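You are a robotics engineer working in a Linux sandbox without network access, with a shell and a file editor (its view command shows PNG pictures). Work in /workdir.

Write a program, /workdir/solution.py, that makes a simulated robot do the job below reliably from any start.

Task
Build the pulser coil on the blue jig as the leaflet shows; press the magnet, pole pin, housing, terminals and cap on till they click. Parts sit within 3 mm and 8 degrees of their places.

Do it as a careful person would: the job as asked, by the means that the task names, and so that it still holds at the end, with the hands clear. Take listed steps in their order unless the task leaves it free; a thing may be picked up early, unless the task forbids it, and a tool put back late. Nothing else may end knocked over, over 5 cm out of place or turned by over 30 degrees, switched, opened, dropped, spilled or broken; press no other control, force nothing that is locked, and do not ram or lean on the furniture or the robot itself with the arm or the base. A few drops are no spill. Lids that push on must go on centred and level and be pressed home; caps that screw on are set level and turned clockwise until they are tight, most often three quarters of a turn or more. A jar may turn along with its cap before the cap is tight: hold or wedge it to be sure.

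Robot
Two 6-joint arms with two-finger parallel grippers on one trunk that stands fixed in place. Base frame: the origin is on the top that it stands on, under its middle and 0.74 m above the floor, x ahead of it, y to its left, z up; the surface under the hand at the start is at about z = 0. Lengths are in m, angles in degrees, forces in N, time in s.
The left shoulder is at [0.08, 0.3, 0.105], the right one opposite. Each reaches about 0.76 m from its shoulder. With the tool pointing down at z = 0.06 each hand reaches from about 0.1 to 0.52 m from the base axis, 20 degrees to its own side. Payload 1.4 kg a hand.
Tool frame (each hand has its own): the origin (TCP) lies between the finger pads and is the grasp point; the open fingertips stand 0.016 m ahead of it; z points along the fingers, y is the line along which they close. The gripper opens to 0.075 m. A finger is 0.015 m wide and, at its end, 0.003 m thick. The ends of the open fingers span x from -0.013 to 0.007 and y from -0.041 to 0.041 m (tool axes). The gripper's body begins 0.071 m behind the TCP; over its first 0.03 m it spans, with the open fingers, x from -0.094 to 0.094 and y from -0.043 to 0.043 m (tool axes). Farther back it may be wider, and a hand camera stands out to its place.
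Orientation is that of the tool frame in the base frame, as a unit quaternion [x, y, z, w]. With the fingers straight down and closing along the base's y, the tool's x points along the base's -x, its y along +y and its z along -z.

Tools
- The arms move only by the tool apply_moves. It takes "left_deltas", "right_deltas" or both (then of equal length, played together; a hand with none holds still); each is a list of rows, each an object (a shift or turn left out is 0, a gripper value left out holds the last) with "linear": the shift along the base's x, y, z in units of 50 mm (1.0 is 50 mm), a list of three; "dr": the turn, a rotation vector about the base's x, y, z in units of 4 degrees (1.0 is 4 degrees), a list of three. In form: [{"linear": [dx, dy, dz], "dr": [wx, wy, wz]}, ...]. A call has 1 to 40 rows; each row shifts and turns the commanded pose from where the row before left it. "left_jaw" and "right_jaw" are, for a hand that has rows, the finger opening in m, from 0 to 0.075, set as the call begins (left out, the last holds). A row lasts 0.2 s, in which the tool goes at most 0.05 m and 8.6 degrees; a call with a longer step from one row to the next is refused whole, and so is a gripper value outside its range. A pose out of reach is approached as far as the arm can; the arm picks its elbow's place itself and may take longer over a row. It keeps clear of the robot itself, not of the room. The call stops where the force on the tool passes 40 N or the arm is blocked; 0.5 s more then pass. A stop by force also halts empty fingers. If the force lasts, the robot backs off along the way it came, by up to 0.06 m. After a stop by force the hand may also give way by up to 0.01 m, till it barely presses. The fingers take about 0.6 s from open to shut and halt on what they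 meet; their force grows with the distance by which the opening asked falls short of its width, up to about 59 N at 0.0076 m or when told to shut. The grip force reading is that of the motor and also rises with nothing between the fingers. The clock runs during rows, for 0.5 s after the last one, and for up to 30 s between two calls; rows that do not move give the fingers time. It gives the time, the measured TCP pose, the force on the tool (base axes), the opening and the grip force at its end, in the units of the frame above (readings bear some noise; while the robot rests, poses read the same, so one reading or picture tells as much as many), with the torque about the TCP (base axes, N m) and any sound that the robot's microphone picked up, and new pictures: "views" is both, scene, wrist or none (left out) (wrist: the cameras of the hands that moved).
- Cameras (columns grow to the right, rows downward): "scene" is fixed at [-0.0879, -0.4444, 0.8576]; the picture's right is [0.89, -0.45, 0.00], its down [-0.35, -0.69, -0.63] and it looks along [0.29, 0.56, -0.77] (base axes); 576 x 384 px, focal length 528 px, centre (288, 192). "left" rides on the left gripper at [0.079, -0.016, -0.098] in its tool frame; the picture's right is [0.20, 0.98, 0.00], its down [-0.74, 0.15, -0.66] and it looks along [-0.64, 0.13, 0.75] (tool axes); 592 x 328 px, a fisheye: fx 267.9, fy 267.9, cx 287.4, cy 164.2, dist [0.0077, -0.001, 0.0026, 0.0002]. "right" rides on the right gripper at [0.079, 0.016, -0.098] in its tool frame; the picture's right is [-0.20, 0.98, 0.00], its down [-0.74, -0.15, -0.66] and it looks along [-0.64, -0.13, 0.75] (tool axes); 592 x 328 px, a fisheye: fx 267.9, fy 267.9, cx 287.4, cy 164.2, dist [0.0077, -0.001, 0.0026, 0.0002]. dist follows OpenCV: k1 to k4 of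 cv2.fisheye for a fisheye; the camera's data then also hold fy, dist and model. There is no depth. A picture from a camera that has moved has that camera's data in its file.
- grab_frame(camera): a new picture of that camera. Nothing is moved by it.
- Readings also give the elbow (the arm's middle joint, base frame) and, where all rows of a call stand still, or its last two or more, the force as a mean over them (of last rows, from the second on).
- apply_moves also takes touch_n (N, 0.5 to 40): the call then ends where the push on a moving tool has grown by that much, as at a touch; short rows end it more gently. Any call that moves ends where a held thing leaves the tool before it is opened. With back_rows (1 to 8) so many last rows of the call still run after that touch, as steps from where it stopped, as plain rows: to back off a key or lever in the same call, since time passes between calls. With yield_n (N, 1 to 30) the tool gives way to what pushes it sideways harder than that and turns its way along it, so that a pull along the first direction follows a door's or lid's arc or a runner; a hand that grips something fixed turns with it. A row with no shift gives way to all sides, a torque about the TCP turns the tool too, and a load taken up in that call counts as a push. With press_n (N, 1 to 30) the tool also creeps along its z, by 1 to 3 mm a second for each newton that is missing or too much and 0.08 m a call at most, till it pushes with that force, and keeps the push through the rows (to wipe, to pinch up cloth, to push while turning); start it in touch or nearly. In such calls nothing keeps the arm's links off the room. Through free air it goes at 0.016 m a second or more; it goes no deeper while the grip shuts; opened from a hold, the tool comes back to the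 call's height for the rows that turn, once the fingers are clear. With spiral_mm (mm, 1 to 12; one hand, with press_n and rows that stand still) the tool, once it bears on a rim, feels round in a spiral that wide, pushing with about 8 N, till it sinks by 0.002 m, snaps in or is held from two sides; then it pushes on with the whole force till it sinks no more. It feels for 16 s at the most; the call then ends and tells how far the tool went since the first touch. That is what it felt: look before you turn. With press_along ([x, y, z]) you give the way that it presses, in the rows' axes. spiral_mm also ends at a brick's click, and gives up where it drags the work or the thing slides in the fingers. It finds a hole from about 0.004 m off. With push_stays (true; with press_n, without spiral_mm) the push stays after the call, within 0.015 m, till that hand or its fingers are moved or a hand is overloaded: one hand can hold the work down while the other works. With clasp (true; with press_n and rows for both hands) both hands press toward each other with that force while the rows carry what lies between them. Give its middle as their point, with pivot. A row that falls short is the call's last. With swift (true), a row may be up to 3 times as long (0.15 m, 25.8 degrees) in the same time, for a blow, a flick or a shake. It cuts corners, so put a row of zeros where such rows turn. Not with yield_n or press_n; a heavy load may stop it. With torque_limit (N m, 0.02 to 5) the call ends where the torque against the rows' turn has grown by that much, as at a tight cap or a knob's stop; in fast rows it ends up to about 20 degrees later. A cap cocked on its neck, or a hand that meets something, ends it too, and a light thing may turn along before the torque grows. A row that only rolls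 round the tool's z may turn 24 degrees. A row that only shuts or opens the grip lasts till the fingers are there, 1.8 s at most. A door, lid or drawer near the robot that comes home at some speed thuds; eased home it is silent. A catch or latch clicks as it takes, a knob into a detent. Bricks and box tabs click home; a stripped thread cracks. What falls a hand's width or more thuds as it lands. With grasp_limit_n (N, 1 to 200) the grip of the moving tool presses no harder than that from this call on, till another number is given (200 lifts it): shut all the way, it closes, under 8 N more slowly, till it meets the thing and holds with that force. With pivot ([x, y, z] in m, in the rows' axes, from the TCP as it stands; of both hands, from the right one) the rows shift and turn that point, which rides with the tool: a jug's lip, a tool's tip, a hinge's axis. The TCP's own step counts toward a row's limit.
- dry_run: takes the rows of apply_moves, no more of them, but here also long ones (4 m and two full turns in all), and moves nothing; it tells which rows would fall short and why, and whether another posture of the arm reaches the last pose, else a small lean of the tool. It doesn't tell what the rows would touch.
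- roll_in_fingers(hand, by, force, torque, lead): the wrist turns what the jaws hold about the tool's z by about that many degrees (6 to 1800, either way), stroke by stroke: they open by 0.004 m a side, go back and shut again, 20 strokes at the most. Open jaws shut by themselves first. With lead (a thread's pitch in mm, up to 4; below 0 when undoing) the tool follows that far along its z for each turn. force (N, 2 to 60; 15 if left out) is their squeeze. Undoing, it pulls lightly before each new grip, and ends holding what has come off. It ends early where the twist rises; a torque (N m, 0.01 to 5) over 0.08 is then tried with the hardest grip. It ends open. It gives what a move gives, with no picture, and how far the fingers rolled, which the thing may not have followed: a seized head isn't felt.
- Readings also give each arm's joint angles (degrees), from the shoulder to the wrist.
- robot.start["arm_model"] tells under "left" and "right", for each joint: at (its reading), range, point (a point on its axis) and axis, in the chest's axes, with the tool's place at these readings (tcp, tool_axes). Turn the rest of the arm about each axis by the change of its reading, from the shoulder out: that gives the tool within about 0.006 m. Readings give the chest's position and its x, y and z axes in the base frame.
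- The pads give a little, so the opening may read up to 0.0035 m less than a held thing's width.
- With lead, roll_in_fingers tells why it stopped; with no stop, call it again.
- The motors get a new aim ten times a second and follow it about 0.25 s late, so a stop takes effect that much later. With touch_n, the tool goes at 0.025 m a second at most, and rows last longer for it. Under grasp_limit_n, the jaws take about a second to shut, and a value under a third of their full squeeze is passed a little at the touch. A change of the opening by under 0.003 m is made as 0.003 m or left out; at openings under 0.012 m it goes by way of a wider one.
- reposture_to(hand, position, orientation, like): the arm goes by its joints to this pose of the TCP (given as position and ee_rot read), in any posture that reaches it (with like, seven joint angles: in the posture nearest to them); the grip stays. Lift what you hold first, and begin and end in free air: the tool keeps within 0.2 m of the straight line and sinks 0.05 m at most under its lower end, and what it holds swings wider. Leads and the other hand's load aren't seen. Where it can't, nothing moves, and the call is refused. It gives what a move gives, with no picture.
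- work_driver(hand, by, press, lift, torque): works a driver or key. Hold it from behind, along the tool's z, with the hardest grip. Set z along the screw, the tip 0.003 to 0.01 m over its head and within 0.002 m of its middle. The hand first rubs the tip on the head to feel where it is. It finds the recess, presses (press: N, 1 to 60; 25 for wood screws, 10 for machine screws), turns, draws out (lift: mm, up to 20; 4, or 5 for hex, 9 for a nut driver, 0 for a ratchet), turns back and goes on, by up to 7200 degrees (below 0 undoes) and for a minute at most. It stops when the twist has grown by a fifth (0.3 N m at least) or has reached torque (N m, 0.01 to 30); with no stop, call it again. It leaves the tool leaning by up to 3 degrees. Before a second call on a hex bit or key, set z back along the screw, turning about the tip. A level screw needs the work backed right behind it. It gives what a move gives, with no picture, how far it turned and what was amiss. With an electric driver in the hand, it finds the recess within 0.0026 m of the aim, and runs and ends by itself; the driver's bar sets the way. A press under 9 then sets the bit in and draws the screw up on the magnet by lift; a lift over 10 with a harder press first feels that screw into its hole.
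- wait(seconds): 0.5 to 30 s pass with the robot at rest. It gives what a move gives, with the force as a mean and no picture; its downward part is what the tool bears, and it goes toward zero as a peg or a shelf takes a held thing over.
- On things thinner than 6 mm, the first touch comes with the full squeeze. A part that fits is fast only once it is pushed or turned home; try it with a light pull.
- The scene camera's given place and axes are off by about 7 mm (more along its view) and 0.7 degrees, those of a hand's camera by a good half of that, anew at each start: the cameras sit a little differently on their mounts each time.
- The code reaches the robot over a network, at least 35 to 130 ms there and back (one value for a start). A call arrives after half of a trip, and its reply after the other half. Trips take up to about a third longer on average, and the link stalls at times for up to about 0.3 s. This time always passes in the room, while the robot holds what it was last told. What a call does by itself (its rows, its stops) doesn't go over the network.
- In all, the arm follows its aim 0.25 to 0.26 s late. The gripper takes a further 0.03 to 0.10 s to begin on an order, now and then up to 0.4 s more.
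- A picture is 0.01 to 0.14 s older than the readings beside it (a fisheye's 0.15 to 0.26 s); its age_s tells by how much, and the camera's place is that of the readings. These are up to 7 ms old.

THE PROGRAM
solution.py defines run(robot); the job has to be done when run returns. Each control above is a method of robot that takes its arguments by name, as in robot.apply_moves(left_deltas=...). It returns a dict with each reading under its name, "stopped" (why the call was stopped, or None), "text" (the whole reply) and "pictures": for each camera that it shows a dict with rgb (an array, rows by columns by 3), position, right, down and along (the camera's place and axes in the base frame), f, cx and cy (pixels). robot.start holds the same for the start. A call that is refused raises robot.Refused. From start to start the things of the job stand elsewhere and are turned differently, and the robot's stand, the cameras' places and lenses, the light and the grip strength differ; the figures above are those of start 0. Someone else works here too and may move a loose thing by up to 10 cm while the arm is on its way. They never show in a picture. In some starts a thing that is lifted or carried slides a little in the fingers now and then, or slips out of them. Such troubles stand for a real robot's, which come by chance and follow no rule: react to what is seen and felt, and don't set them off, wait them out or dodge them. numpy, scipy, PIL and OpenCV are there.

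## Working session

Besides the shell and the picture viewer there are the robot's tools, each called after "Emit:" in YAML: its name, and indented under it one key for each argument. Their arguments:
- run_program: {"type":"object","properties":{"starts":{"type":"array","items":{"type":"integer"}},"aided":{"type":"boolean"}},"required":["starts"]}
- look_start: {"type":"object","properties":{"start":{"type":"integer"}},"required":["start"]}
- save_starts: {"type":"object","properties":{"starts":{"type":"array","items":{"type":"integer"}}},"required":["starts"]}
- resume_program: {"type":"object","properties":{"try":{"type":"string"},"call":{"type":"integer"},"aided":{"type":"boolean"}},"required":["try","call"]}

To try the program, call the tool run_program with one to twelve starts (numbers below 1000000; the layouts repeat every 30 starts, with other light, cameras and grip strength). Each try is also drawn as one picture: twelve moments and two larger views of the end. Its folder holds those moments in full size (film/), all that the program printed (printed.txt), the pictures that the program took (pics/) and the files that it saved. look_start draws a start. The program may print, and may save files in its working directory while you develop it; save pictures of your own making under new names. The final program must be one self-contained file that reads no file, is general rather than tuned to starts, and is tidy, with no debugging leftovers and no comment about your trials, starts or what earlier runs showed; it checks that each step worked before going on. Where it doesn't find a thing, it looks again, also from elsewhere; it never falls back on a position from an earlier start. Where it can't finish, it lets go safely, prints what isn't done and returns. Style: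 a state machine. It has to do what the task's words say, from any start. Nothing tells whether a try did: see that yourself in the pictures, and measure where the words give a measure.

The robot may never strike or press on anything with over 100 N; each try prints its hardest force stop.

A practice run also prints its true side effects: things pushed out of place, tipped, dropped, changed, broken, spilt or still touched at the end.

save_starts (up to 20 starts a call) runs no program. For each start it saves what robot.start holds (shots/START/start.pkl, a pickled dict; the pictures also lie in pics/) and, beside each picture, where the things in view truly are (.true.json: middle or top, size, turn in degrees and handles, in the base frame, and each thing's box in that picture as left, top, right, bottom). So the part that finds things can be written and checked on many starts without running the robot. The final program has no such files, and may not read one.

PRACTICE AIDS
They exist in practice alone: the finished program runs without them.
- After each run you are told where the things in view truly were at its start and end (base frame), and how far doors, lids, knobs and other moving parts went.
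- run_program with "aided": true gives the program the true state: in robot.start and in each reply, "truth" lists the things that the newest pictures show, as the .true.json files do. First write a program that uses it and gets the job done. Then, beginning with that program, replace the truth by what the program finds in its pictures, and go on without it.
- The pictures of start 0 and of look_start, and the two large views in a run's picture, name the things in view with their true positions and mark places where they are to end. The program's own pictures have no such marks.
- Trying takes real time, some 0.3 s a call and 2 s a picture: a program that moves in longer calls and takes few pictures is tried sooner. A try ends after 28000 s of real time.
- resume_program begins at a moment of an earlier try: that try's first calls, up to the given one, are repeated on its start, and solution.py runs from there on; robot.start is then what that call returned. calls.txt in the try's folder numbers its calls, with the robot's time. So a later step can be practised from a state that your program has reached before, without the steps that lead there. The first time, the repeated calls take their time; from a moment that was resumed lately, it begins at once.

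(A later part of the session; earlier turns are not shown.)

```bash
cd /workdir && wc -l src/*.py dev/*.py && cat src/i_job.py
```

```text
  155 src/a_geometry.py
  276 src/b_vision.py
   82 src/c_things.py
   73 src/d_belief.py
  197 src/e_arm.py
  113 src/f_cell.py
  131 src/h_plan.py
  231 src/i_job.py
   21 dev/aid.py
   90 dev/base.py
   11 dev/build.py
   34 dev/cam.py
   28 dev/e1.py
   21 dev/e2.py
   92 dev/e3.py
   23 dev/fake.py
  182 dev/fit.py
  123 dev/hooks.py
    4 dev/replay.py
   23 dev/show.py
    4 dev/sub.py
   13 dev/u2.py
   13 dev/ut.py
   21 dev/x.py
 1961 total
# --------------------------------------------------------------------------------- the job

class State(Enum):
    FIND_JIG = auto()
    CALIBRATE = auto()
    SURVEY = auto()
    INSPECT = auto()
    GRASP = auto()
    SET_DOWN = auto()
    CARRY = auto()
    INSERT = auto()
    PRESS = auto()
    RELEASE = auto()
    RECOVER = auto()
    FINISH = auto()
    END = auto()


class Job:
    """The state machine. Each state is the method of its name, which returns the next state."""

    MOST_SETBACKS = 12  # for one step
    SEARCH = [towards(angle) * radius * MM
              for radius, count in ((0, 3), (1.1, 6), (2.2, 10))
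              for angle in np.arange(count) * 2 * np.pi / count]

    def __init__(self, robot):
        self.cell = Cell(robot)
        self.part = self.plan = None
        self.failed = []
        self.setbacks = self.surveys = 0

    def run(self):
        state = State.FIND_JIG
        while state is not State.END:
            try:
                state = getattr(self, state.name.lower())()
            except Setback as setback:
                print(f"{self.kind.name}: {setback}")
                self.setbacks += 1
                state = State.RECOVER if self.setbacks <= self.MOST_SETBACKS else State.FINISH

    @property
    def kind(self):
        return STEPS[len(self.cell.built)][0]

    @property
    def arm(self):
        return self.plan.arm

    def seat(self):
        """Where the part of this step belongs."""
        cell = self.cell
        kind, along = STEPS[len(cell.built)]
        base = [cell.jig, *(part for part in cell.built if not part.kind.round)][-1].pose()
        height = cell.jig.pose()[2, 3] + kind.seat + kind.height / 2
        return pose([*apply(base, AHEAD * along)[:2], height], turn(UP * bearing(base[:3, 0])))

    def off_seat(self):
        return gap(self.seat(), self.part.pose())

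    def above_seat(self, height):
        """The tool's pose that holds the part this high over its seat."""
        return shifted(self.seat(), UP * height) @ inverse(self.part.local())

    def watch(self):
        """Look at the work, and at the part in the hand."""
        cell, arm = self.cell, self.arm
        view = cell.photo(arm)
        cell.sight(arm, view, cell.jig, 0.5)
        for part in cell.built:
            if not part.kind.round:
                cell.sight(arm, view, part)
        if arm.held:
            cell.sight(arm, view, arm.held)
        return view

    def check_grip(self):
        if not -4 * MM < self.arm.opening - self.plan.width < 1.5 * MM:
            raise Setback("it isn't between the fingers as it should be")

    def find_jig(self):
        return State.CALIBRATE

    def calibrate(self):
        """Look at the jig from several sides, to learn where the hands and their cameras truly are."""
        cell = self.cell
        for arm in cell.arms:
            seen = 0
            for distance, lean, swing in ((0.23, 12, 0), (0.19, -10, -45), (0.2, 25, -30), (0.19, -5, 40)):
                view = cell.look_at(arm, cell.jig.pose()[:3, 3], distance, lean * DEG, swing * DEG)
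                cell.sight(arm, view, arm.fingers)
                seen += bool(cell.sight(arm, view, cell.jig, 0.5))
            if seen < 3:
                raise Setback(f"the {arm.name} hand doesn't see the jig where it seemed to be")
        return State.SURVEY

    def survey(self):
        """Look over the whole bench for the parts, each time from other places."""
        cell, views = self.cell, []
        for arm in cell.arms[::-1]:
            for x, y, lean in ((0.17, 0.09, 12), (0.29, 0.05, 20), (0.43, 0.08, 30), (0.43, 0.26, 25), (0.3, 0.26, 12)):
                view = cell.look_at(arm, np.array([x, y * arm.side, 0]), 0.27, lean * DEG, jaw=0.075)
                cell.sight(arm, view, cell.jig, 0.5)
                views.append(view)
        self.found(views)
        return State.INSPECT

    def inspect(self):
        """Take a close look at the next part."""
        cell = self.cell
        self.part = next(part for part in cell.loose if part.kind is self.kind)
        point = self.part.pose()[:3, 3]
        arm = min(cell.arms, key=lambda arm: abs(norm(point - arm.chain.foot) - 0.33))
        for swing in (-25, 25):
            view = cell.look_at(arm, point, 0.17, 10 * DEG, swing * DEG, jaw=0.05)
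            cell.sight(arm, view, self.part)
        return State.GRASP

    def grasp(self):
        cell, part = self.cell, self.part
        plan = self.plan = Planner(cell, part, self.seat(), self.failed).best()
        arm = plan.arm

        def above(height):
            return shifted(part.pose() @ plan.grip, UP * height)

        self.failed.append(above(0))
        rise = apply(part.pose(), part.shape.corners)[:, 2].max() - apply(above(0), FINGERTIP)[:, 2].min()
        cell.go(arm, arm.within_reach(above(rise + 12 * MM)), jaw=plan.opening + 15 * MM)
        if not cell.sight(arm, cell.photo(arm), part):
            raise Setback("it isn't where it was")
        arm.move([above(rise + 3 * MM)], pace=0.005, rest=2, jaw=plan.opening)
        arm.settle(above(rise + 3 * MM), 0.7 * MM, 3)
        arm.nudge(gap(arm.pose(), above(2 * MM)), pace=0.004)
        cell.sight(arm, cell.photo(arm), part)
        if part.kind.round:
            self.feel_floor(above(0))
        arm.settle(above(0), 0.6 * MM, 5)
        if norm(gap(arm.pose(), above(0))[:3]) > 3 * MM:
            raise Setback("the fingers don't get down beside it")
        slip = gap(inverse(plan.grip), inverse(arm.pose()) @ part.pose()) * [1, 0, 1, 0, 1, 0]
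        arm.send([], rest=7, jaw=0, grasp_limit_n=45)
        self.check_grip()
        part.put(shifted(inverse(plan.grip if plan.hold is None else plan.hold), slip),
                 spread((0.8, 0.3, 0.8), (0.7, 2, 0.7)), arm)
        cell.loose.remove(part)
        arm.held = part
        arm.move([arm.within_reach(shifted(arm.pose(), UP * 0.02))], pace=0.006)
        self.check_grip()
        return State.SET_DOWN if plan.hold is None else State.CARRY

    def feel_floor(self, tool):
        """Touch the surface beside the part, as pictures tell too little of a small part's distance."""
        cell, arm = self.cell, self.arm
        floor = self.part.shape.lowest(self.part.pose())
        drop = apply(tool, FINGERTIP)[:, 2].min() - floor
        if cell.risk(shifted(tool, UP * (1.5 * MM - drop)), arm.points(), self.part) < 2.5:
            arm.settle(tool, 1.2 * MM, 2)
            if arm.lower(drop + 7 * MM) and abs(apply(arm.pose(), FINGERTIP)[:, 2].min() - floor) < 4.5 * MM:
                cell.touches(arm, FINGERTIP, floor)
            arm.nudge(UP * (arm.lag + drop), pace=0.004)

):
        cell, arm = self.cell, self.arm
        cell.go(arm, arm.within_reach(self.above_seat(self.kind.travel + 12 * MM)), pace=0.02)
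        self.check_grip()
        self.watch()
        arm.move([self.above_seat(self.kind.travel + 4 * MM)], pace=0.004)
        self.watch()
        return State.INSERT

    def insert(self):
        """Set the part on its seat. While it lands on a rim, lift it a little and try beside that."""
        arm, kind = self.arm, self.kind
        self.clicks = self.cell.link.clicks
        arm.settle(self.above_seat(kind.travel + 2 * MM), 0.5 * MM, 2)
        for count, offset in enumerate(self.SEARCH):
            arm.lower(self.off_seat()[2] + 4 * MM)
            self.check_grip()
            height = self.off_seat()[2]
            if self.cell.link.clicks > self.clicks or (kind.travel and height < 2.3 * MM):
                return State.PRESS
            if count % 4 == 0 or not kind.travel:
                self.watch()
                if abs(self.off_seat()[2] - kind.travel) < 3 * MM:
                    self.cell.touches(self.part, kind.shape.corners, JIG_TOP + kind.seat + kind.travel)
                if not kind.travel and norm(self.off_seat()[:2]) < (0.7 + 0.1 * count) * MM:
                    return State.PRESS
            error = gap(arm.pose(), shifted(self.above_seat(self.off_seat()[2]), offset))
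            lifted = shifted(arm.aim, UP * (arm.lag + 3.5 * MM))
            arm.send([lifted, shifted(lifted, error * 0.8)], pace=0.004, rest=1)
        raise Setback("it doesn't go into its seat")

    def press(self):
        arm, link = self.arm, self.cell.link
        joints = arm.joints
        for force in (8, 13, 18, 23, 28, 33) if self.kind.clicks else (6,):
            arm.push(joints, self.part.pose()[:3, 3], force)
            if link.clicks > self.clicks:
                break
        arm.push(joints, self.part.pose()[:3, 3], 1)
        if self.kind.clicks and link.clicks == self.clicks:
            raise Setback("it doesn't click")
        return State.RELEASE

    def release(self):
        cell, arm, part = self.cell, self.arm, self.part
        arm.set_jaw(self.plan.width + 6 * MM)
        arm.held = None
        base = cell.built[0] if cell.built else cell.jig
        part.put(inverse(base.pose()) @ self.seat(),
                 spread(0.3, 0.4) if cell.built else spread((0.8, 0.8, 0.2), (0.2, 0.2, 1.2)), base)
        rise = self.kind.height - self.kind.bare + 12 * MM
        arm.move([arm.within_reach(shifted(arm.pose(), UP * rise))], pace=0.006)
        cell.built.append(part)
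        self.watch()
        self.failed, self.setbacks = [], 0
        return State.INSPECT if len(cell.built) < len(STEPS) else State.FINISH

    def recover(self):
        return State.FINISH

    def finish(self):
        for arm in self.cell.arms:
            self.cell.park(arm)
        return State.END


def run(robot):
    Job(robot).run()
```

```bash
cd /workdir && cat src/a_geometry.py src/b_vision.py
```

```text
"""Build the pulser coil on the blue jig.

The leaflet's order is: bracket, magnet, pole pin, bobbin, housing, two terminals, cap.
Every thing is known by its shape. The edges of these shapes are fitted to the pictures, and
one Kalman filter turns the fits into the true places of the hands, the jig and the parts.
A state machine (class Job, at the end) takes each part from the bench to its seat.
"""
from copy import copy
from dataclasses import dataclass, replace
from enum import Enum, auto
from functools import cached_property, lru_cache
from itertools import islice, product

import cv2
import numpy as np
from scipy.linalg import block_diag
from scipy.spatial import ConvexHull
from scipy.spatial.transform import Rotation

MM = 0.001
DEG = np.pi / 180
AHEAD, ACROSS, UP = np.eye(3)


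# ------------------------------------------------------------------------------- geometry

def unit(v):
    return v / np.maximum(np.linalg.norm(v, axis=-1, keepdims=True), 1e-12)


def norm(v):
    return np.linalg.norm(v, axis=-1)


def turn(vector):
    return cv2.Rodrigues(np.array(vector, float))[0]


def turn_vector(matrix):
    return Rotation.from_matrix(matrix).as_rotvec()


def turn_between(a, b):
    """The least turn that takes direction a to direction b, as a rotation vector."""
    axis = np.cross(a, b)
    return unit(axis) * np.arctan2(norm(axis), np.dot(a, b))


def bearing(v):
    return np.arctan2(v[1], v[0])


def towards(angle):
    return np.array([np.cos(angle), np.sin(angle), 0])


def wrapped(angle):
    return (angle + np.pi) % (2 * np.pi) - np.pi


def tilt_of(a):
    return np.arccos(np.clip(a[2, 2], -1, 1))


def pose(position=(0, 0, 0), rotation=np.eye(3)):
    out = np.eye(4)
    out[:3, :3], out[:3, 3] = rotation, position
    return out


def inverse(a):
    return pose(-a[:3, :3].T @ a[:3, 3], a[:3, :3].T)


def apply(a, points):
    return np.asarray(points) @ a[:3, :3].T + a[:3, 3]


def gap(a, b):
    """The shift and the turn (six numbers) that take pose a to pose b."""
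    return np.concatenate([b[:3, 3] - a[:3, 3], turn_vector(b[:3, :3] @ a[:3, :3].T)])


def shifted(a, step):
    """Pose a after a shift (three numbers) or a shift and a turn about its origin (six)."""
    rotation = a[:3, :3] if len(step) == 3 else turn(step[3:]) @ a[:3, :3]
    return pose(a[:3, 3] + step[:3], rotation)


def hand_pose(position, heading, lean=0.0):
    """Fingers down, the camera facing along heading, the fingertips leaning that way by lean."""
    return pose(position, turn(UP * heading) @ turn(ACROSS * (np.pi - lean)))


def spread(shift_mm, turn_deg):
    """Standard deviations of a pose; each argument is one number or three."""
    return np.r_[np.broadcast_to(shift_mm, 3) * MM, np.broadcast_to(turn_deg, 3) * DEG]


class Chain:
    """The kinematics of one arm."""

    MOVING = [0, 1, 3, 4, 5, 6]

    def __init__(self, model, chest):
        at, limits, points, axes = (np.array(model[key], float)[self.MOVING]
                                    for key in ("at", "range", "point", "axis"))
        self.rest, self.limits = at * DEG, limits * DEG
        self.points, self.axes = points + chest, unit(axes)
        self.foot = self.points[0] * [1, 1, 0]
        self.tool = pose(np.add(model["tcp"], chest),
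                         turn(turn_vector(np.transpose(model["tool_axes"]))))

    def links(self, joints):
        frames = [np.eye(4)]
        for point, axis, angle in zip(self.points, self.axes, joints - self.rest):
            rotation = turn(axis * angle)
            frames.append(frames[-1] @ pose(point - rotation @ point, rotation))
        return np.array(frames[1:])

    def forward(self, joints):
        return self.links(joints)[-1] @ self.tool

    def motion(self, joints):
        """The tool's pose and, a row for each joint, how that joint shifts and turns it."""
        frames = self.links(joints)
        tool = frames[-1] @ self.tool
        axes = np.einsum("nij,nj->ni", frames[:, :3, :3], self.axes)
        points = np.einsum("nij,nj->ni", frames[:, :3, :3], self.points) + frames[:, :3, 3]
        return tool, np.hstack([np.cross(axes, tool[:3, 3] - points), axes])

    def solve(self, goal, seed=None):
        """Joint angles for a tool pose, regardless of the joints' ranges; None if out of reach."""
        if seed is None:
            out = bearing(goal[:3, 3] - self.foot)
            roll = wrapped(bearing(goal[:3, 1]) - out - np.pi / 2)
            seed = [out * np.sign(self.axes[0, 2]), *self.rest[1:5], roll * np.sign(self.axes[5, 2])]
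        joints = np.array(seed, float)
        for _ in range(16):
            tool, rates = self.motion(joints)
            error = gap(tool, goal)
            if np.abs(error).max() < 1e-6:
                return joints
            step = np.linalg.solve(rates @ rates.T + 1e-6 * np.eye(6), rates @ error)
            joints += step * min(1, 0.5 / np.abs(step).max())
        return None

    def room(self, joints):
        """How far the joints are from their nearest end; below zero if beyond it."""
        if joints is None:
            return -1.0
        return min((joints - self.limits[:, 0]).min(), (self.limits[:, 1] - joints).min(),
                   (joints[2] - 25 * DEG) / 3)


# --------------------------------------------------------------------- pictures and shapes

RUN = 5  # edge samples that are judged together


class View:
    """One picture, with its lens and the camera's pose."""

    def __init__(self, picture):
        self.rgb = np.asarray(picture["rgb"], np.float32)
        self.focal = np.array([picture["f"], picture.get("fy", picture["f"])])
        self.centre = np.array([picture["cx"], picture["cy"]]) - 0.5
        self.fisheye = np.r_[picture["dist"][::-1], 1] if picture.get("model") == "fisheye" else None
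        axes = np.transpose([picture["right"], picture["down"], picture["along"]])
        self.pose = pose(picture["position"], turn(turn_vector(axes)))
        self.blockers = []

    def in_blue(self):
        """The same view with only the blueness of each pixel, which shading hardly changes."""
        logs, view = np.log(self.rgb + 8), copy(self)
        view.rgb = np.clip(logs[..., 2] - logs[..., :2].mean(-1), 0, 0.5) * 200
        view.slopes, view.soft_slopes = image_slopes(view.rgb, 0.8), image_slopes(view.rgb, 1.8)
        return view

    @cached_property
    def slopes(self):
        return image_slopes(self.rgb, 0.6)

    @cached_property
    def soft_slopes(self):
        return image_slopes(self.rgb, 1.2)

    def pixels(self, local):
        """Pixels of points in the camera's frame."""
        if self.fisheye is None:
            return local[..., :2] / local[..., 2:] * self.focal + self.centre
        off = np.maximum(norm(local[..., :2])[..., None], 1e-9)
        angle = np.arctan2(off, local[..., 2:])
        radius = angle * np.polyval(self.fisheye, angle ** 2)
        return local[..., :2] / off * radius * self.focal + self.centre

    def project(self, points):
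        return self.pixels(apply(inverse(self.pose), points))

    def shows(self, pixels):
        inside = ((pixels > 3) & (pixels < np.array(self.rgb.shape[1::-1]) - 4)).all(-1)
        return inside & (self.fisheye is None or norm(pixels - self.centre) < 1.04 * self.focal[0])

    def rays(self, pixels):
        flat = (np.asarray(pixels, float) - self.centre) / self.focal
        off = np.maximum(norm(flat)[..., None], 1e-9)
        angle = np.arctan(off)
        if self.fisheye is not None:
            for _ in range(4):
                angle = off / np.polyval(self.fisheye, angle ** 2)
        return np.concatenate([flat / off * np.sin(angle), np.cos(angle)], -1) @ self.pose[:3, :3].T

    def on_level(self, pixels, height):
        """Where the rays of these pixels meet a level plane."""
        rays = self.rays(pixels)
        return self.pose[:3, 3] + rays * (height - self.pose[2, 3]) / np.minimum(rays[..., 2:], -0.01)


def image_slopes(image, blur):
    smooth = cv2.GaussianBlur(image, (0, 0), blur)
    return [cv2.Sobel(smooth, -1, dx, 1 - dx, ksize=1) / 2 for dx in (1, 0)]


class Shape:
    """A rigid thing: convex solids and the edges that a camera can see of it. Sizes are in mm,
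    heights count from its foot, and its origin lies at half its height."""

    def __init__(self, height=0.0, pitch=2.5):
        self.height, self.pitch = height * MM, pitch
        self.solids, self.corners = [], np.zeros((0, 3))
        self.points = self.steps = self.outward = np.zeros((0, RUN, 3))
        self.radius = np.zeros((0, RUN, 1))
        self.creased = np.zeros(0, bool)

    def _metres(self, corners):
        return np.asarray(corners, float) * MM - UP * self.height / 2

    def _wire(self, corners, radius, outward, creased=True):
        def runs(a):
            return ((a[1:] + a[:-1]) / 2).reshape(-1, RUN, a.shape[1])
        corners = self._metres(corners)
        count = len(corners) // RUN
        self.points = np.r_[self.points, runs(corners)]
        self.steps = np.r_[self.steps, np.diff(corners, axis=0).reshape(-1, RUN, 3)]
        self.outward = np.r_[self.outward, unit(runs(np.broadcast_to(outward, corners.shape)))]
        self.radius = np.r_[self.radius, runs(np.linspace(*np.broadcast_to(radius, 2), len(corners))[:, None] * MM)]
        self.creased = np.r_[self.creased, np.full(count, creased)]
        return self

    def line(self, a, b, radius=0.0, outward=(0, 0, 0), creased=True):
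        count = max(1, round(norm(np.subtract(b, a)) / self.pitch))
        return self._wire(np.linspace(a, b, count * RUN + 1), radius, outward, creased)

    def circle(self, width, z, x=0.0, bevel=0.0, facing=1):
        angle = np.linspace(0, 2 * np.pi, max(6, round(np.pi * width / self.pitch)) * RUN + 1)
        out = np.c_[np.cos(angle), np.sin(angle), 0 * angle]
        return self._wire(out * (width / 2 - bevel) + [x, 0, z - facing * bevel], bevel, out + facing * UP)

    def solid(self, corners):
        self.corners = np.r_[self.corners, self._metres(corners)]
        planes = ConvexHull(self._metres(corners)).equations
        planes = planes[np.unique(planes.round(6), axis=0, return_index=True)[1]]
        self.solids.append(planes + [0, 0, 0, 0.03 * MM])
        return self

    def block(self, length, width, low, high, x=0.0, bevel=0.0, creased=True):
        signs = np.array(list(product((-1, 1), repeat=3)))
        middle, half = np.array([x, 0, (low + high) / 2]), np.array([length, width, high - low]) / 2
        for p, q in product(signs, signs):
            if (q - p).sum() == 2 and (q >= p).all():
                self.line(middle + p * (half - bevel), middle + q * (half - bevel), bevel, p + q, creased)
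        return self.solid(middle + signs * (half - 0.3 * bevel))

    def drum(self, width, low, high, bevel=0.0):
        """A cylinder or, with two widths, a cone."""
        widths = np.broadcast_to(width, 2)
        self.circle(widths[0], low, 0, bevel, -1).circle(widths[1], high, 0, bevel)
        for side in (-1, 1):
            self.line((0, 0, low + bevel), (0, 0, high - bevel), side * widths / 2)
        return self.solid([towards(a) * (w / 2 - 0.3 * bevel) + UP * z for a in np.arange(16) * np.pi / 8
                           for w, z in zip(widths, (low + 0.3 * bevel, high - 0.3 * bevel))])

    def contour(self, eye):
        """The edges as seen from eye, and which of them can show at all. A rounded edge shows
        where the line of sight grazes it, or else as a crease."""
        side = unit(np.cross(self.steps, self.points - eye))
        lean = (side * self.outward).sum(-1, keepdims=True)
        crease = (np.abs(lean) < 0.707) & self.outward.any(-1, keepdims=True)
        way = np.where(crease, self.outward, np.where(lean < 0, -side, side))
        return self.points + way * self.radius, self.creased[:, None] | ~crease[..., 0]

    def distance(self, points):
        """About how far these points lie outside of it."""
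        return np.min([(points @ planes[:, :3].T + planes[:, 3]).max(-1) for planes in self.solids], axis=0)

    def lowest(self, place):
        return apply(place, self.corners)[:, 2].min()

    def hides(self, eye, points, margin=0.0):
        hidden = np.zeros(points.shape[:-1], bool)
        for planes in self.solids:
            rate = (points - eye) @ planes[:, :3].T + 1e-12
            cross = (margin - planes[:, :3] @ eye - planes[:, 3]) / rate
            enter = np.where(rate < 0, cross, 0).max(-1)
            hidden |= enter < np.where(rate > 0, cross, 1).min(-1, initial=1)
        return hidden


class Outline:
    """The visible edges of a shape at a place in a camera's frame."""

    def __init__(self, view, shape, place, blockers):
        eye = inverse(place)[:3, 3]
        points, seen = shape.contour(eye)
        seen &= ~shape.hides(eye, points)
        whole = seen.all(1).sum()
        local = apply(place, points)
        for other, where, margin in blockers:
            back = inverse(where)
            seen[seen] = ~other.hides(back[:3, 3], apply(back, local[seen]), margin)
        at = view.pixels(local)
        keep = (seen & view.shows(at)).all(1)
        self.view, self.points, self.at = view, points[keep], at[keep]
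        self.share = keep.sum() / whole
        along = view.pixels(apply(place, self.points + shape.steps[keep] / 100)) - self.at
        self.length = norm(along).sum(1) * 100
        self.normal = unit(along[..., ::-1] * [1, -1]).astype(np.float32)

    def contrast(self, slopes, offsets, method):
        """The colour step across each run of edge samples, at each offset."""
        spots = (self.at[:, :, None] + offsets).astype(np.float32)
        flat = spots.reshape(-1, spots.shape[2], 2)
        total = sum(np.einsum("grsc,gr->gsc",
                              cv2.remap(image, flat, None, method).reshape(*spots.shape[:3], -1),
                              self.normal[..., k]) for k, image in enumerate(slopes))
        return np.sqrt(np.einsum("gsc,gsc->gs", total, total)) / RUN

    def nearest_edges(self, reach):
        """For each run: how many pixels away the picture has an edge, and how strong it is."""
        far = np.ceil(reach * 2.5 + 0.5)
        steps = np.arange(-far, far + 0.1, 0.5)
        power = self.contrast(self.view.slopes, self.normal[:, :, None] * steps[:, None], cv2.INTER_CUBIC)
        a, b, c = power[:, :-2], power[:, 1:-1], power[:, 2:]
        merit = ((b >= a) & (b > c)) * np.sqrt(b) * np.exp(-0.5 * (steps[1:-1] / reach) ** 2)
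        best = np.arange(len(merit)), merit.argmax(1)
        a, b, c, found = a[best], b[best], c[best], merit[best] > 0
        offset = steps[1:-1][best[1]] + 0.25 * (a - c) / np.minimum(a - 2 * b + c, -1e-6)
        return offset * found, b * found

    def rates(self, place, ways):
        """By how many pixels each run moves across itself for each way of moving the shape."""
        moved = np.array([apply(shifted(place, way * 1e-4), self.points) for way in ways])
        return ((self.view.pixels(moved) - self.at) * self.normal).sum(-1).mean(-1).T * 1e4

    def sweep(self, shifts):
        """How well the outline lies on edges when it is slid over the picture."""
        power = self.contrast(self.view.soft_slopes, shifts, cv2.INTER_LINEAR)
        return self.length @ (power / (power + 6)) / self.length.sum()


@dataclass
class Match:
    """A shape fitted to a picture."""

    place: np.ndarray
    certainty: np.ndarray  # information matrix, in units of the expected spread
    score: float  # share of the visible outline that lies on edges
    share: float  # share of the outline that is visible
    surprise: float  # squared distance from the expected place, in standard deviations

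    @property
    def merit(self):
        return self.score - 0.002 * self.surprise


def refine(view, shape, expected, ways, start, blockers, reaches=(2, 1.4, 1, 0.8, 0.8)):
    """Pull a shape's outline onto the nearest edges. The rows of ways span its expected spread."""
    place = start
    for reach in reaches:
        outline = Outline(view, shape, place, blockers)
        if len(outline.at) < 5:
            return None
        offset, power = outline.nearest_edges(reach)
        rates = outline.rates(place, ways)
        off = np.linalg.solve(ways.T, gap(expected, place))
        crisp = power ** 2 / (power ** 2 + 25)
        step = np.zeros(6)
        for scale in (1.0, 0.8, 0.7):
            agree = crisp / (1 + ((offset - rates @ step) / (scale * reach)) ** 2) ** 1.5
            weight = agree * np.minimum(outline.length / 6, 1.5) / 0.35 ** 2
            certainty = rates.T @ (rates * weight[:, None])
            step = np.linalg.solve(certainty + np.eye(6), rates.T @ (weight * offset) - off)
        place = shifted(place, step @ ways)
    score = outline.length @ agree / outline.length.sum()
    return Match(place, certainty, score, outline.share, ((off + step) ** 2).sum())


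def match(view, shape, expected, ways, blockers):
    """Find a shape near where it is expected: slide some likely outlines over the picture and
    refine the best of them. None if it isn't in view."""
    outline = Outline(view, shape, expected, blockers)
    if len(outline.at) < 5:
        return None
    middle = outline.points.mean((0, 1))
    spot = view.pixels(apply(expected, middle))
    slide = np.array([view.pixels(apply(shifted(expected, way * 1e-4), middle)) - spot for way in ways]) * 1e4
    undo = np.linalg.pinv(slide)
    reach = np.clip(3 * norm(slide.T).max(), 3, 50)
    steps = np.linspace(-reach, reach, 2 * int(min(reach, 8 + reach / 3)) + 1)
    shifts = np.array(list(product(steps, steps)))
    shifts = shifts[norm(shifts) <= reach]

    # The other ways change the outline's form; those that matter are tried in steps.
    reform = np.eye(6) - slide @ undo
    _, sizes, mixes = np.linalg.svd(outline.rates(expected, reform @ ways), full_matrices=False)
    counts = np.minimum(sizes[:3] / np.sqrt(len(outline.at)), (3, 1, 1)).astype(int)
    starts = []
    for amounts in product(*(np.arange(-n, n + 1) * 2 / (n + 0.5) for n in counts)):
        mix = np.array(amounts) @ mixes[:3] @ reform
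        outline = Outline(view, shape, shifted(expected, mix @ ways), blockers)
        if len(outline.at) >= 5:
            offs = mix + shifts @ undo
            scores = outline.sweep(shifts) - 0.002 * (offs ** 2).sum(1)
            starts.append((scores.max(), shifted(expected, offs[scores.argmax()] @ ways)))
    starts = [start for _, start in sorted(starts, key=lambda s: -s[0])[:3]]
    reaches = (3, 2.4) * (len(starts) > 1) + (1.8, 1.4, 1, 0.8, 0.8)
    found = [refine(view, shape, expected, ways, start, blockers, reaches) for start in starts]
    found.append(refine(view, shape, expected, ways, expected, blockers))
    return max(filter(None, found), key=lambda m: m.merit, default=None)
```

```bash
cd /workdir && cat src/c_things.py src/d_belief.py
```

```text
# ------------------------------------------------------------------------------ the things

JIG_TOP = 16 * MM
BOARD_TOP = 9 * MM
FINGERTIP = np.array([[6.3, 0, 15.8], [-6.9, 0, 15.2]]) * MM  # its two corners, in tool axes


def jig_shape():
    """The blue block, its two pins and the strap that bolts it down."""
    shape = Shape(pitch=4).block(104.4, 64.4, -16, 0, bevel=1.5, creased=False)
    for end in (-1, 1):
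        shape.solid(list(product((end * 32, end * 36), (-2, 2), (0, 9))))
        shape.solid(list(product((end * 59, end * 68), (-4.5, 4.5), (-13, -9))))
    return shape.solid(list(product((-75, 75), (-13, 13), (-16, -13))))


def bracket_shape():
    shape = Shape(12).block(82, 17.5, 0, 2).block(45.1, 29.1, 2, 7, bevel=0.6)
    shape.drum(20.5, 7, 12).circle(15, 12)
    for end in (-1, 1):
        shape.circle(6.2, 2, end * 34.1).block(7, 23.4, 6.4, 12, end * 16.2, bevel=0.6)
    return shape


@lru_cache(maxsize=32)
def finger_shape(opening):
    """Both fingers in tool axes, at an opening in mm."""
    shape = Shape(pitch=4)
    for side in (-1, 1):
        def corners(*points):
            return [(x, side * (opening / 2 - 0.1 + out), z) for x, out, z in points]
        edge = corners((-41, 1.65, -25), (-6.9, 0, 14.2), (6.3, 0, 15), (6.3, 2.9, 15),
                       (6.5, 7.6, -12.1), (6.5, 17.6, -36))
        for a, b in zip(edge, edge[1:]):
            shape.line(a, b)
        shape.solid(edge[:5] + corners((6.5, 0, -25), (-30, 7, -12)))
        shape.solid(corners((6.5, 0, -12.1), (6.5, 7.6, -12.1), (-29, 1.7, -12.1), (-29, 7, -12.1),
                            (6.5, 2, -62), (6.5, 28, -62), (-72, 3.5, -62), (-72, 20, -62)))
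    return shape.solid(list(product((-94, 7), (-66, 66), (-100, -58))))


@dataclass(frozen=True)
class Kind:
    """A kind of part. Lengths are in m."""

    name: str
    shape: Shape
    size: tuple  # length and width where the fingers hold it
    bare: float  # how much of it stays below the fingertips
    seat: float  # height of its foot above the jig, once it is home
    travel: float  # how far it slides from the rim of its seat until it is home
    clicks: bool

    @property
    def height(self):
        return self.shape.height

    @property
    def round(self):
        return self.size[0] == self.size[1]


def part_kind(name, shape, size, bare, seat, travel, clicks=True):
    return Kind(name, shape, tuple(np.broadcast_to(size, 2) * MM), bare * MM, seat * MM, travel * MM, clicks)


BRACKET = part_kind("bracket", bracket_shape(), (45, 29), 2.3, 0, 9, clicks=False)
MAGNET = part_kind("magnet", Shape(10).drum(14, 0, 10, bevel=0.6), 14, 5.8, 7, 5)
PIN = part_kind("pole pin", Shape(25).drum(14, 0, 3).drum(6.9, 3, 23).drum((6.9, 5.1), 23, 25), 7, 9, 17, 0)
BOBBIN = part_kind("bobbin", Shape(13).drum(22, 0, 0.8).drum(19.2, 0.8, 12.2).drum(22, 12.2, 13).circle(7.5, 13),
                   22, 1.5, 20, 22, clicks=False)
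HOUSING = part_kind("housing", Shape(30.4).block(45, 29, 0, 30.4).circle(8.1, 30.4)
                    .circle(4.1, 30.4, -15.5).circle(4.1, 30.4, 15.5), (45, 29), 15, 7, 26)
TERMINAL = part_kind("terminal", Shape(25).drum(10.8, 7, 18, bevel=0.5).drum((1.9, 3.6), 0, 3)
                     .drum(3.6, 3, 8).drum(3.2, 17, 25, bevel=0.4), 11, 9.5, 30.4, 7)
CAP = part_kind("cap", Shape(12.2).drum(14, 0, 12.2, bevel=0.5), 14, 4, 37.4, 4.6)

# The leaflet's steps: a kind of part, and where it goes along the jig.
STEPS = [(BRACKET, 0), (MAGNET, 0), (PIN, 0), (BOBBIN, 0), (HOUSING, 0),
         (TERMINAL, 15.5 * MM), (TERMINAL, -15.5 * MM), (CAP, 0)]


# ------------------------------------------------------------------- where things truly are

class Belief:
    """A Kalman filter over named groups of six small unknowns."""

    def __init__(self):
        self.slots, self.scales = {}, {}
        self.mean, self.cov = np.zeros(0), np.zeros((0, 0))

    def __getitem__(self, key):
        return self.mean[self.slots[key]]

    def reset(self, key, scale):
        if key not in self.slots:
            self.slots[key] = np.arange(6) + len(self.mean)
            self.mean, self.cov = np.r_[self.mean, np.zeros(6)], block_diag(self.cov, np.zeros((6, 6)))
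        self.scales[key] = scale
        self.fade(key, 0.0)

    def fade(self, key, keep):
        """Forget part of what is known of a group."""
        slot, keep = self.slots[key], np.broadcast_to(keep, 6)
        self.mean[slot] *= keep
        self.cov[slot] *= keep[:, None]
        self.cov[:, slot] *= keep
        self.loosen(key, self.scales[key] * np.sqrt(1 - keep ** 2))

    def loosen(self, key, scale):
        self.cov[self.slots[key], self.slots[key]] += scale ** 2

    def rates(self, where, keys):
        """How the pose where() changes with the unknowns of these groups."""
        now, rates = where(), np.zeros((6, len(self.mean)))
        for index in np.concatenate([self.slots[key] for key in set(keys)]):
            self.mean[index] += 1e-6
            rates[:, index] = gap(now, where()) * 1e6
            self.mean[index] -= 1e-6
        return rates

    def correct(self, rates, before, after, change):
        """Take in that a quantity with these rates went from covariance before to after."""
        gain = np.linalg.solve(before, rates @ self.cov).T
        self.mean += gain @ change
        self.cov -= gain @ (before - after) @ gain.T
        self.cov = (self.cov + self.cov.T) / 2

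    def measure(self, rates, error, scale):
        before = rates @ self.cov @ rates.T + np.diag(np.square(scale))
        self.correct(rates, before, 0 * before, error)


class Thing:
    """Something whose pose is known more or less, in the room or on a carrier."""

    def __init__(self, belief, place, scale, shape=None, carrier=None, kind=None):
        self.belief, self.shape, self.kind = belief, shape, kind
        self.put(place, scale, carrier)

    def put(self, place, scale, carrier=None):
        self.place, self.carrier = place, carrier
        self.belief.reset(self, scale)

    @property
    def keys(self):
        return [self] + (self.carrier.keys if self.carrier else [])

    def local(self):
        return shifted(self.place, self.belief[self])

    def pose(self):
        return self.carrier.pose() @ self.local() if self.carrier else self.local()
```

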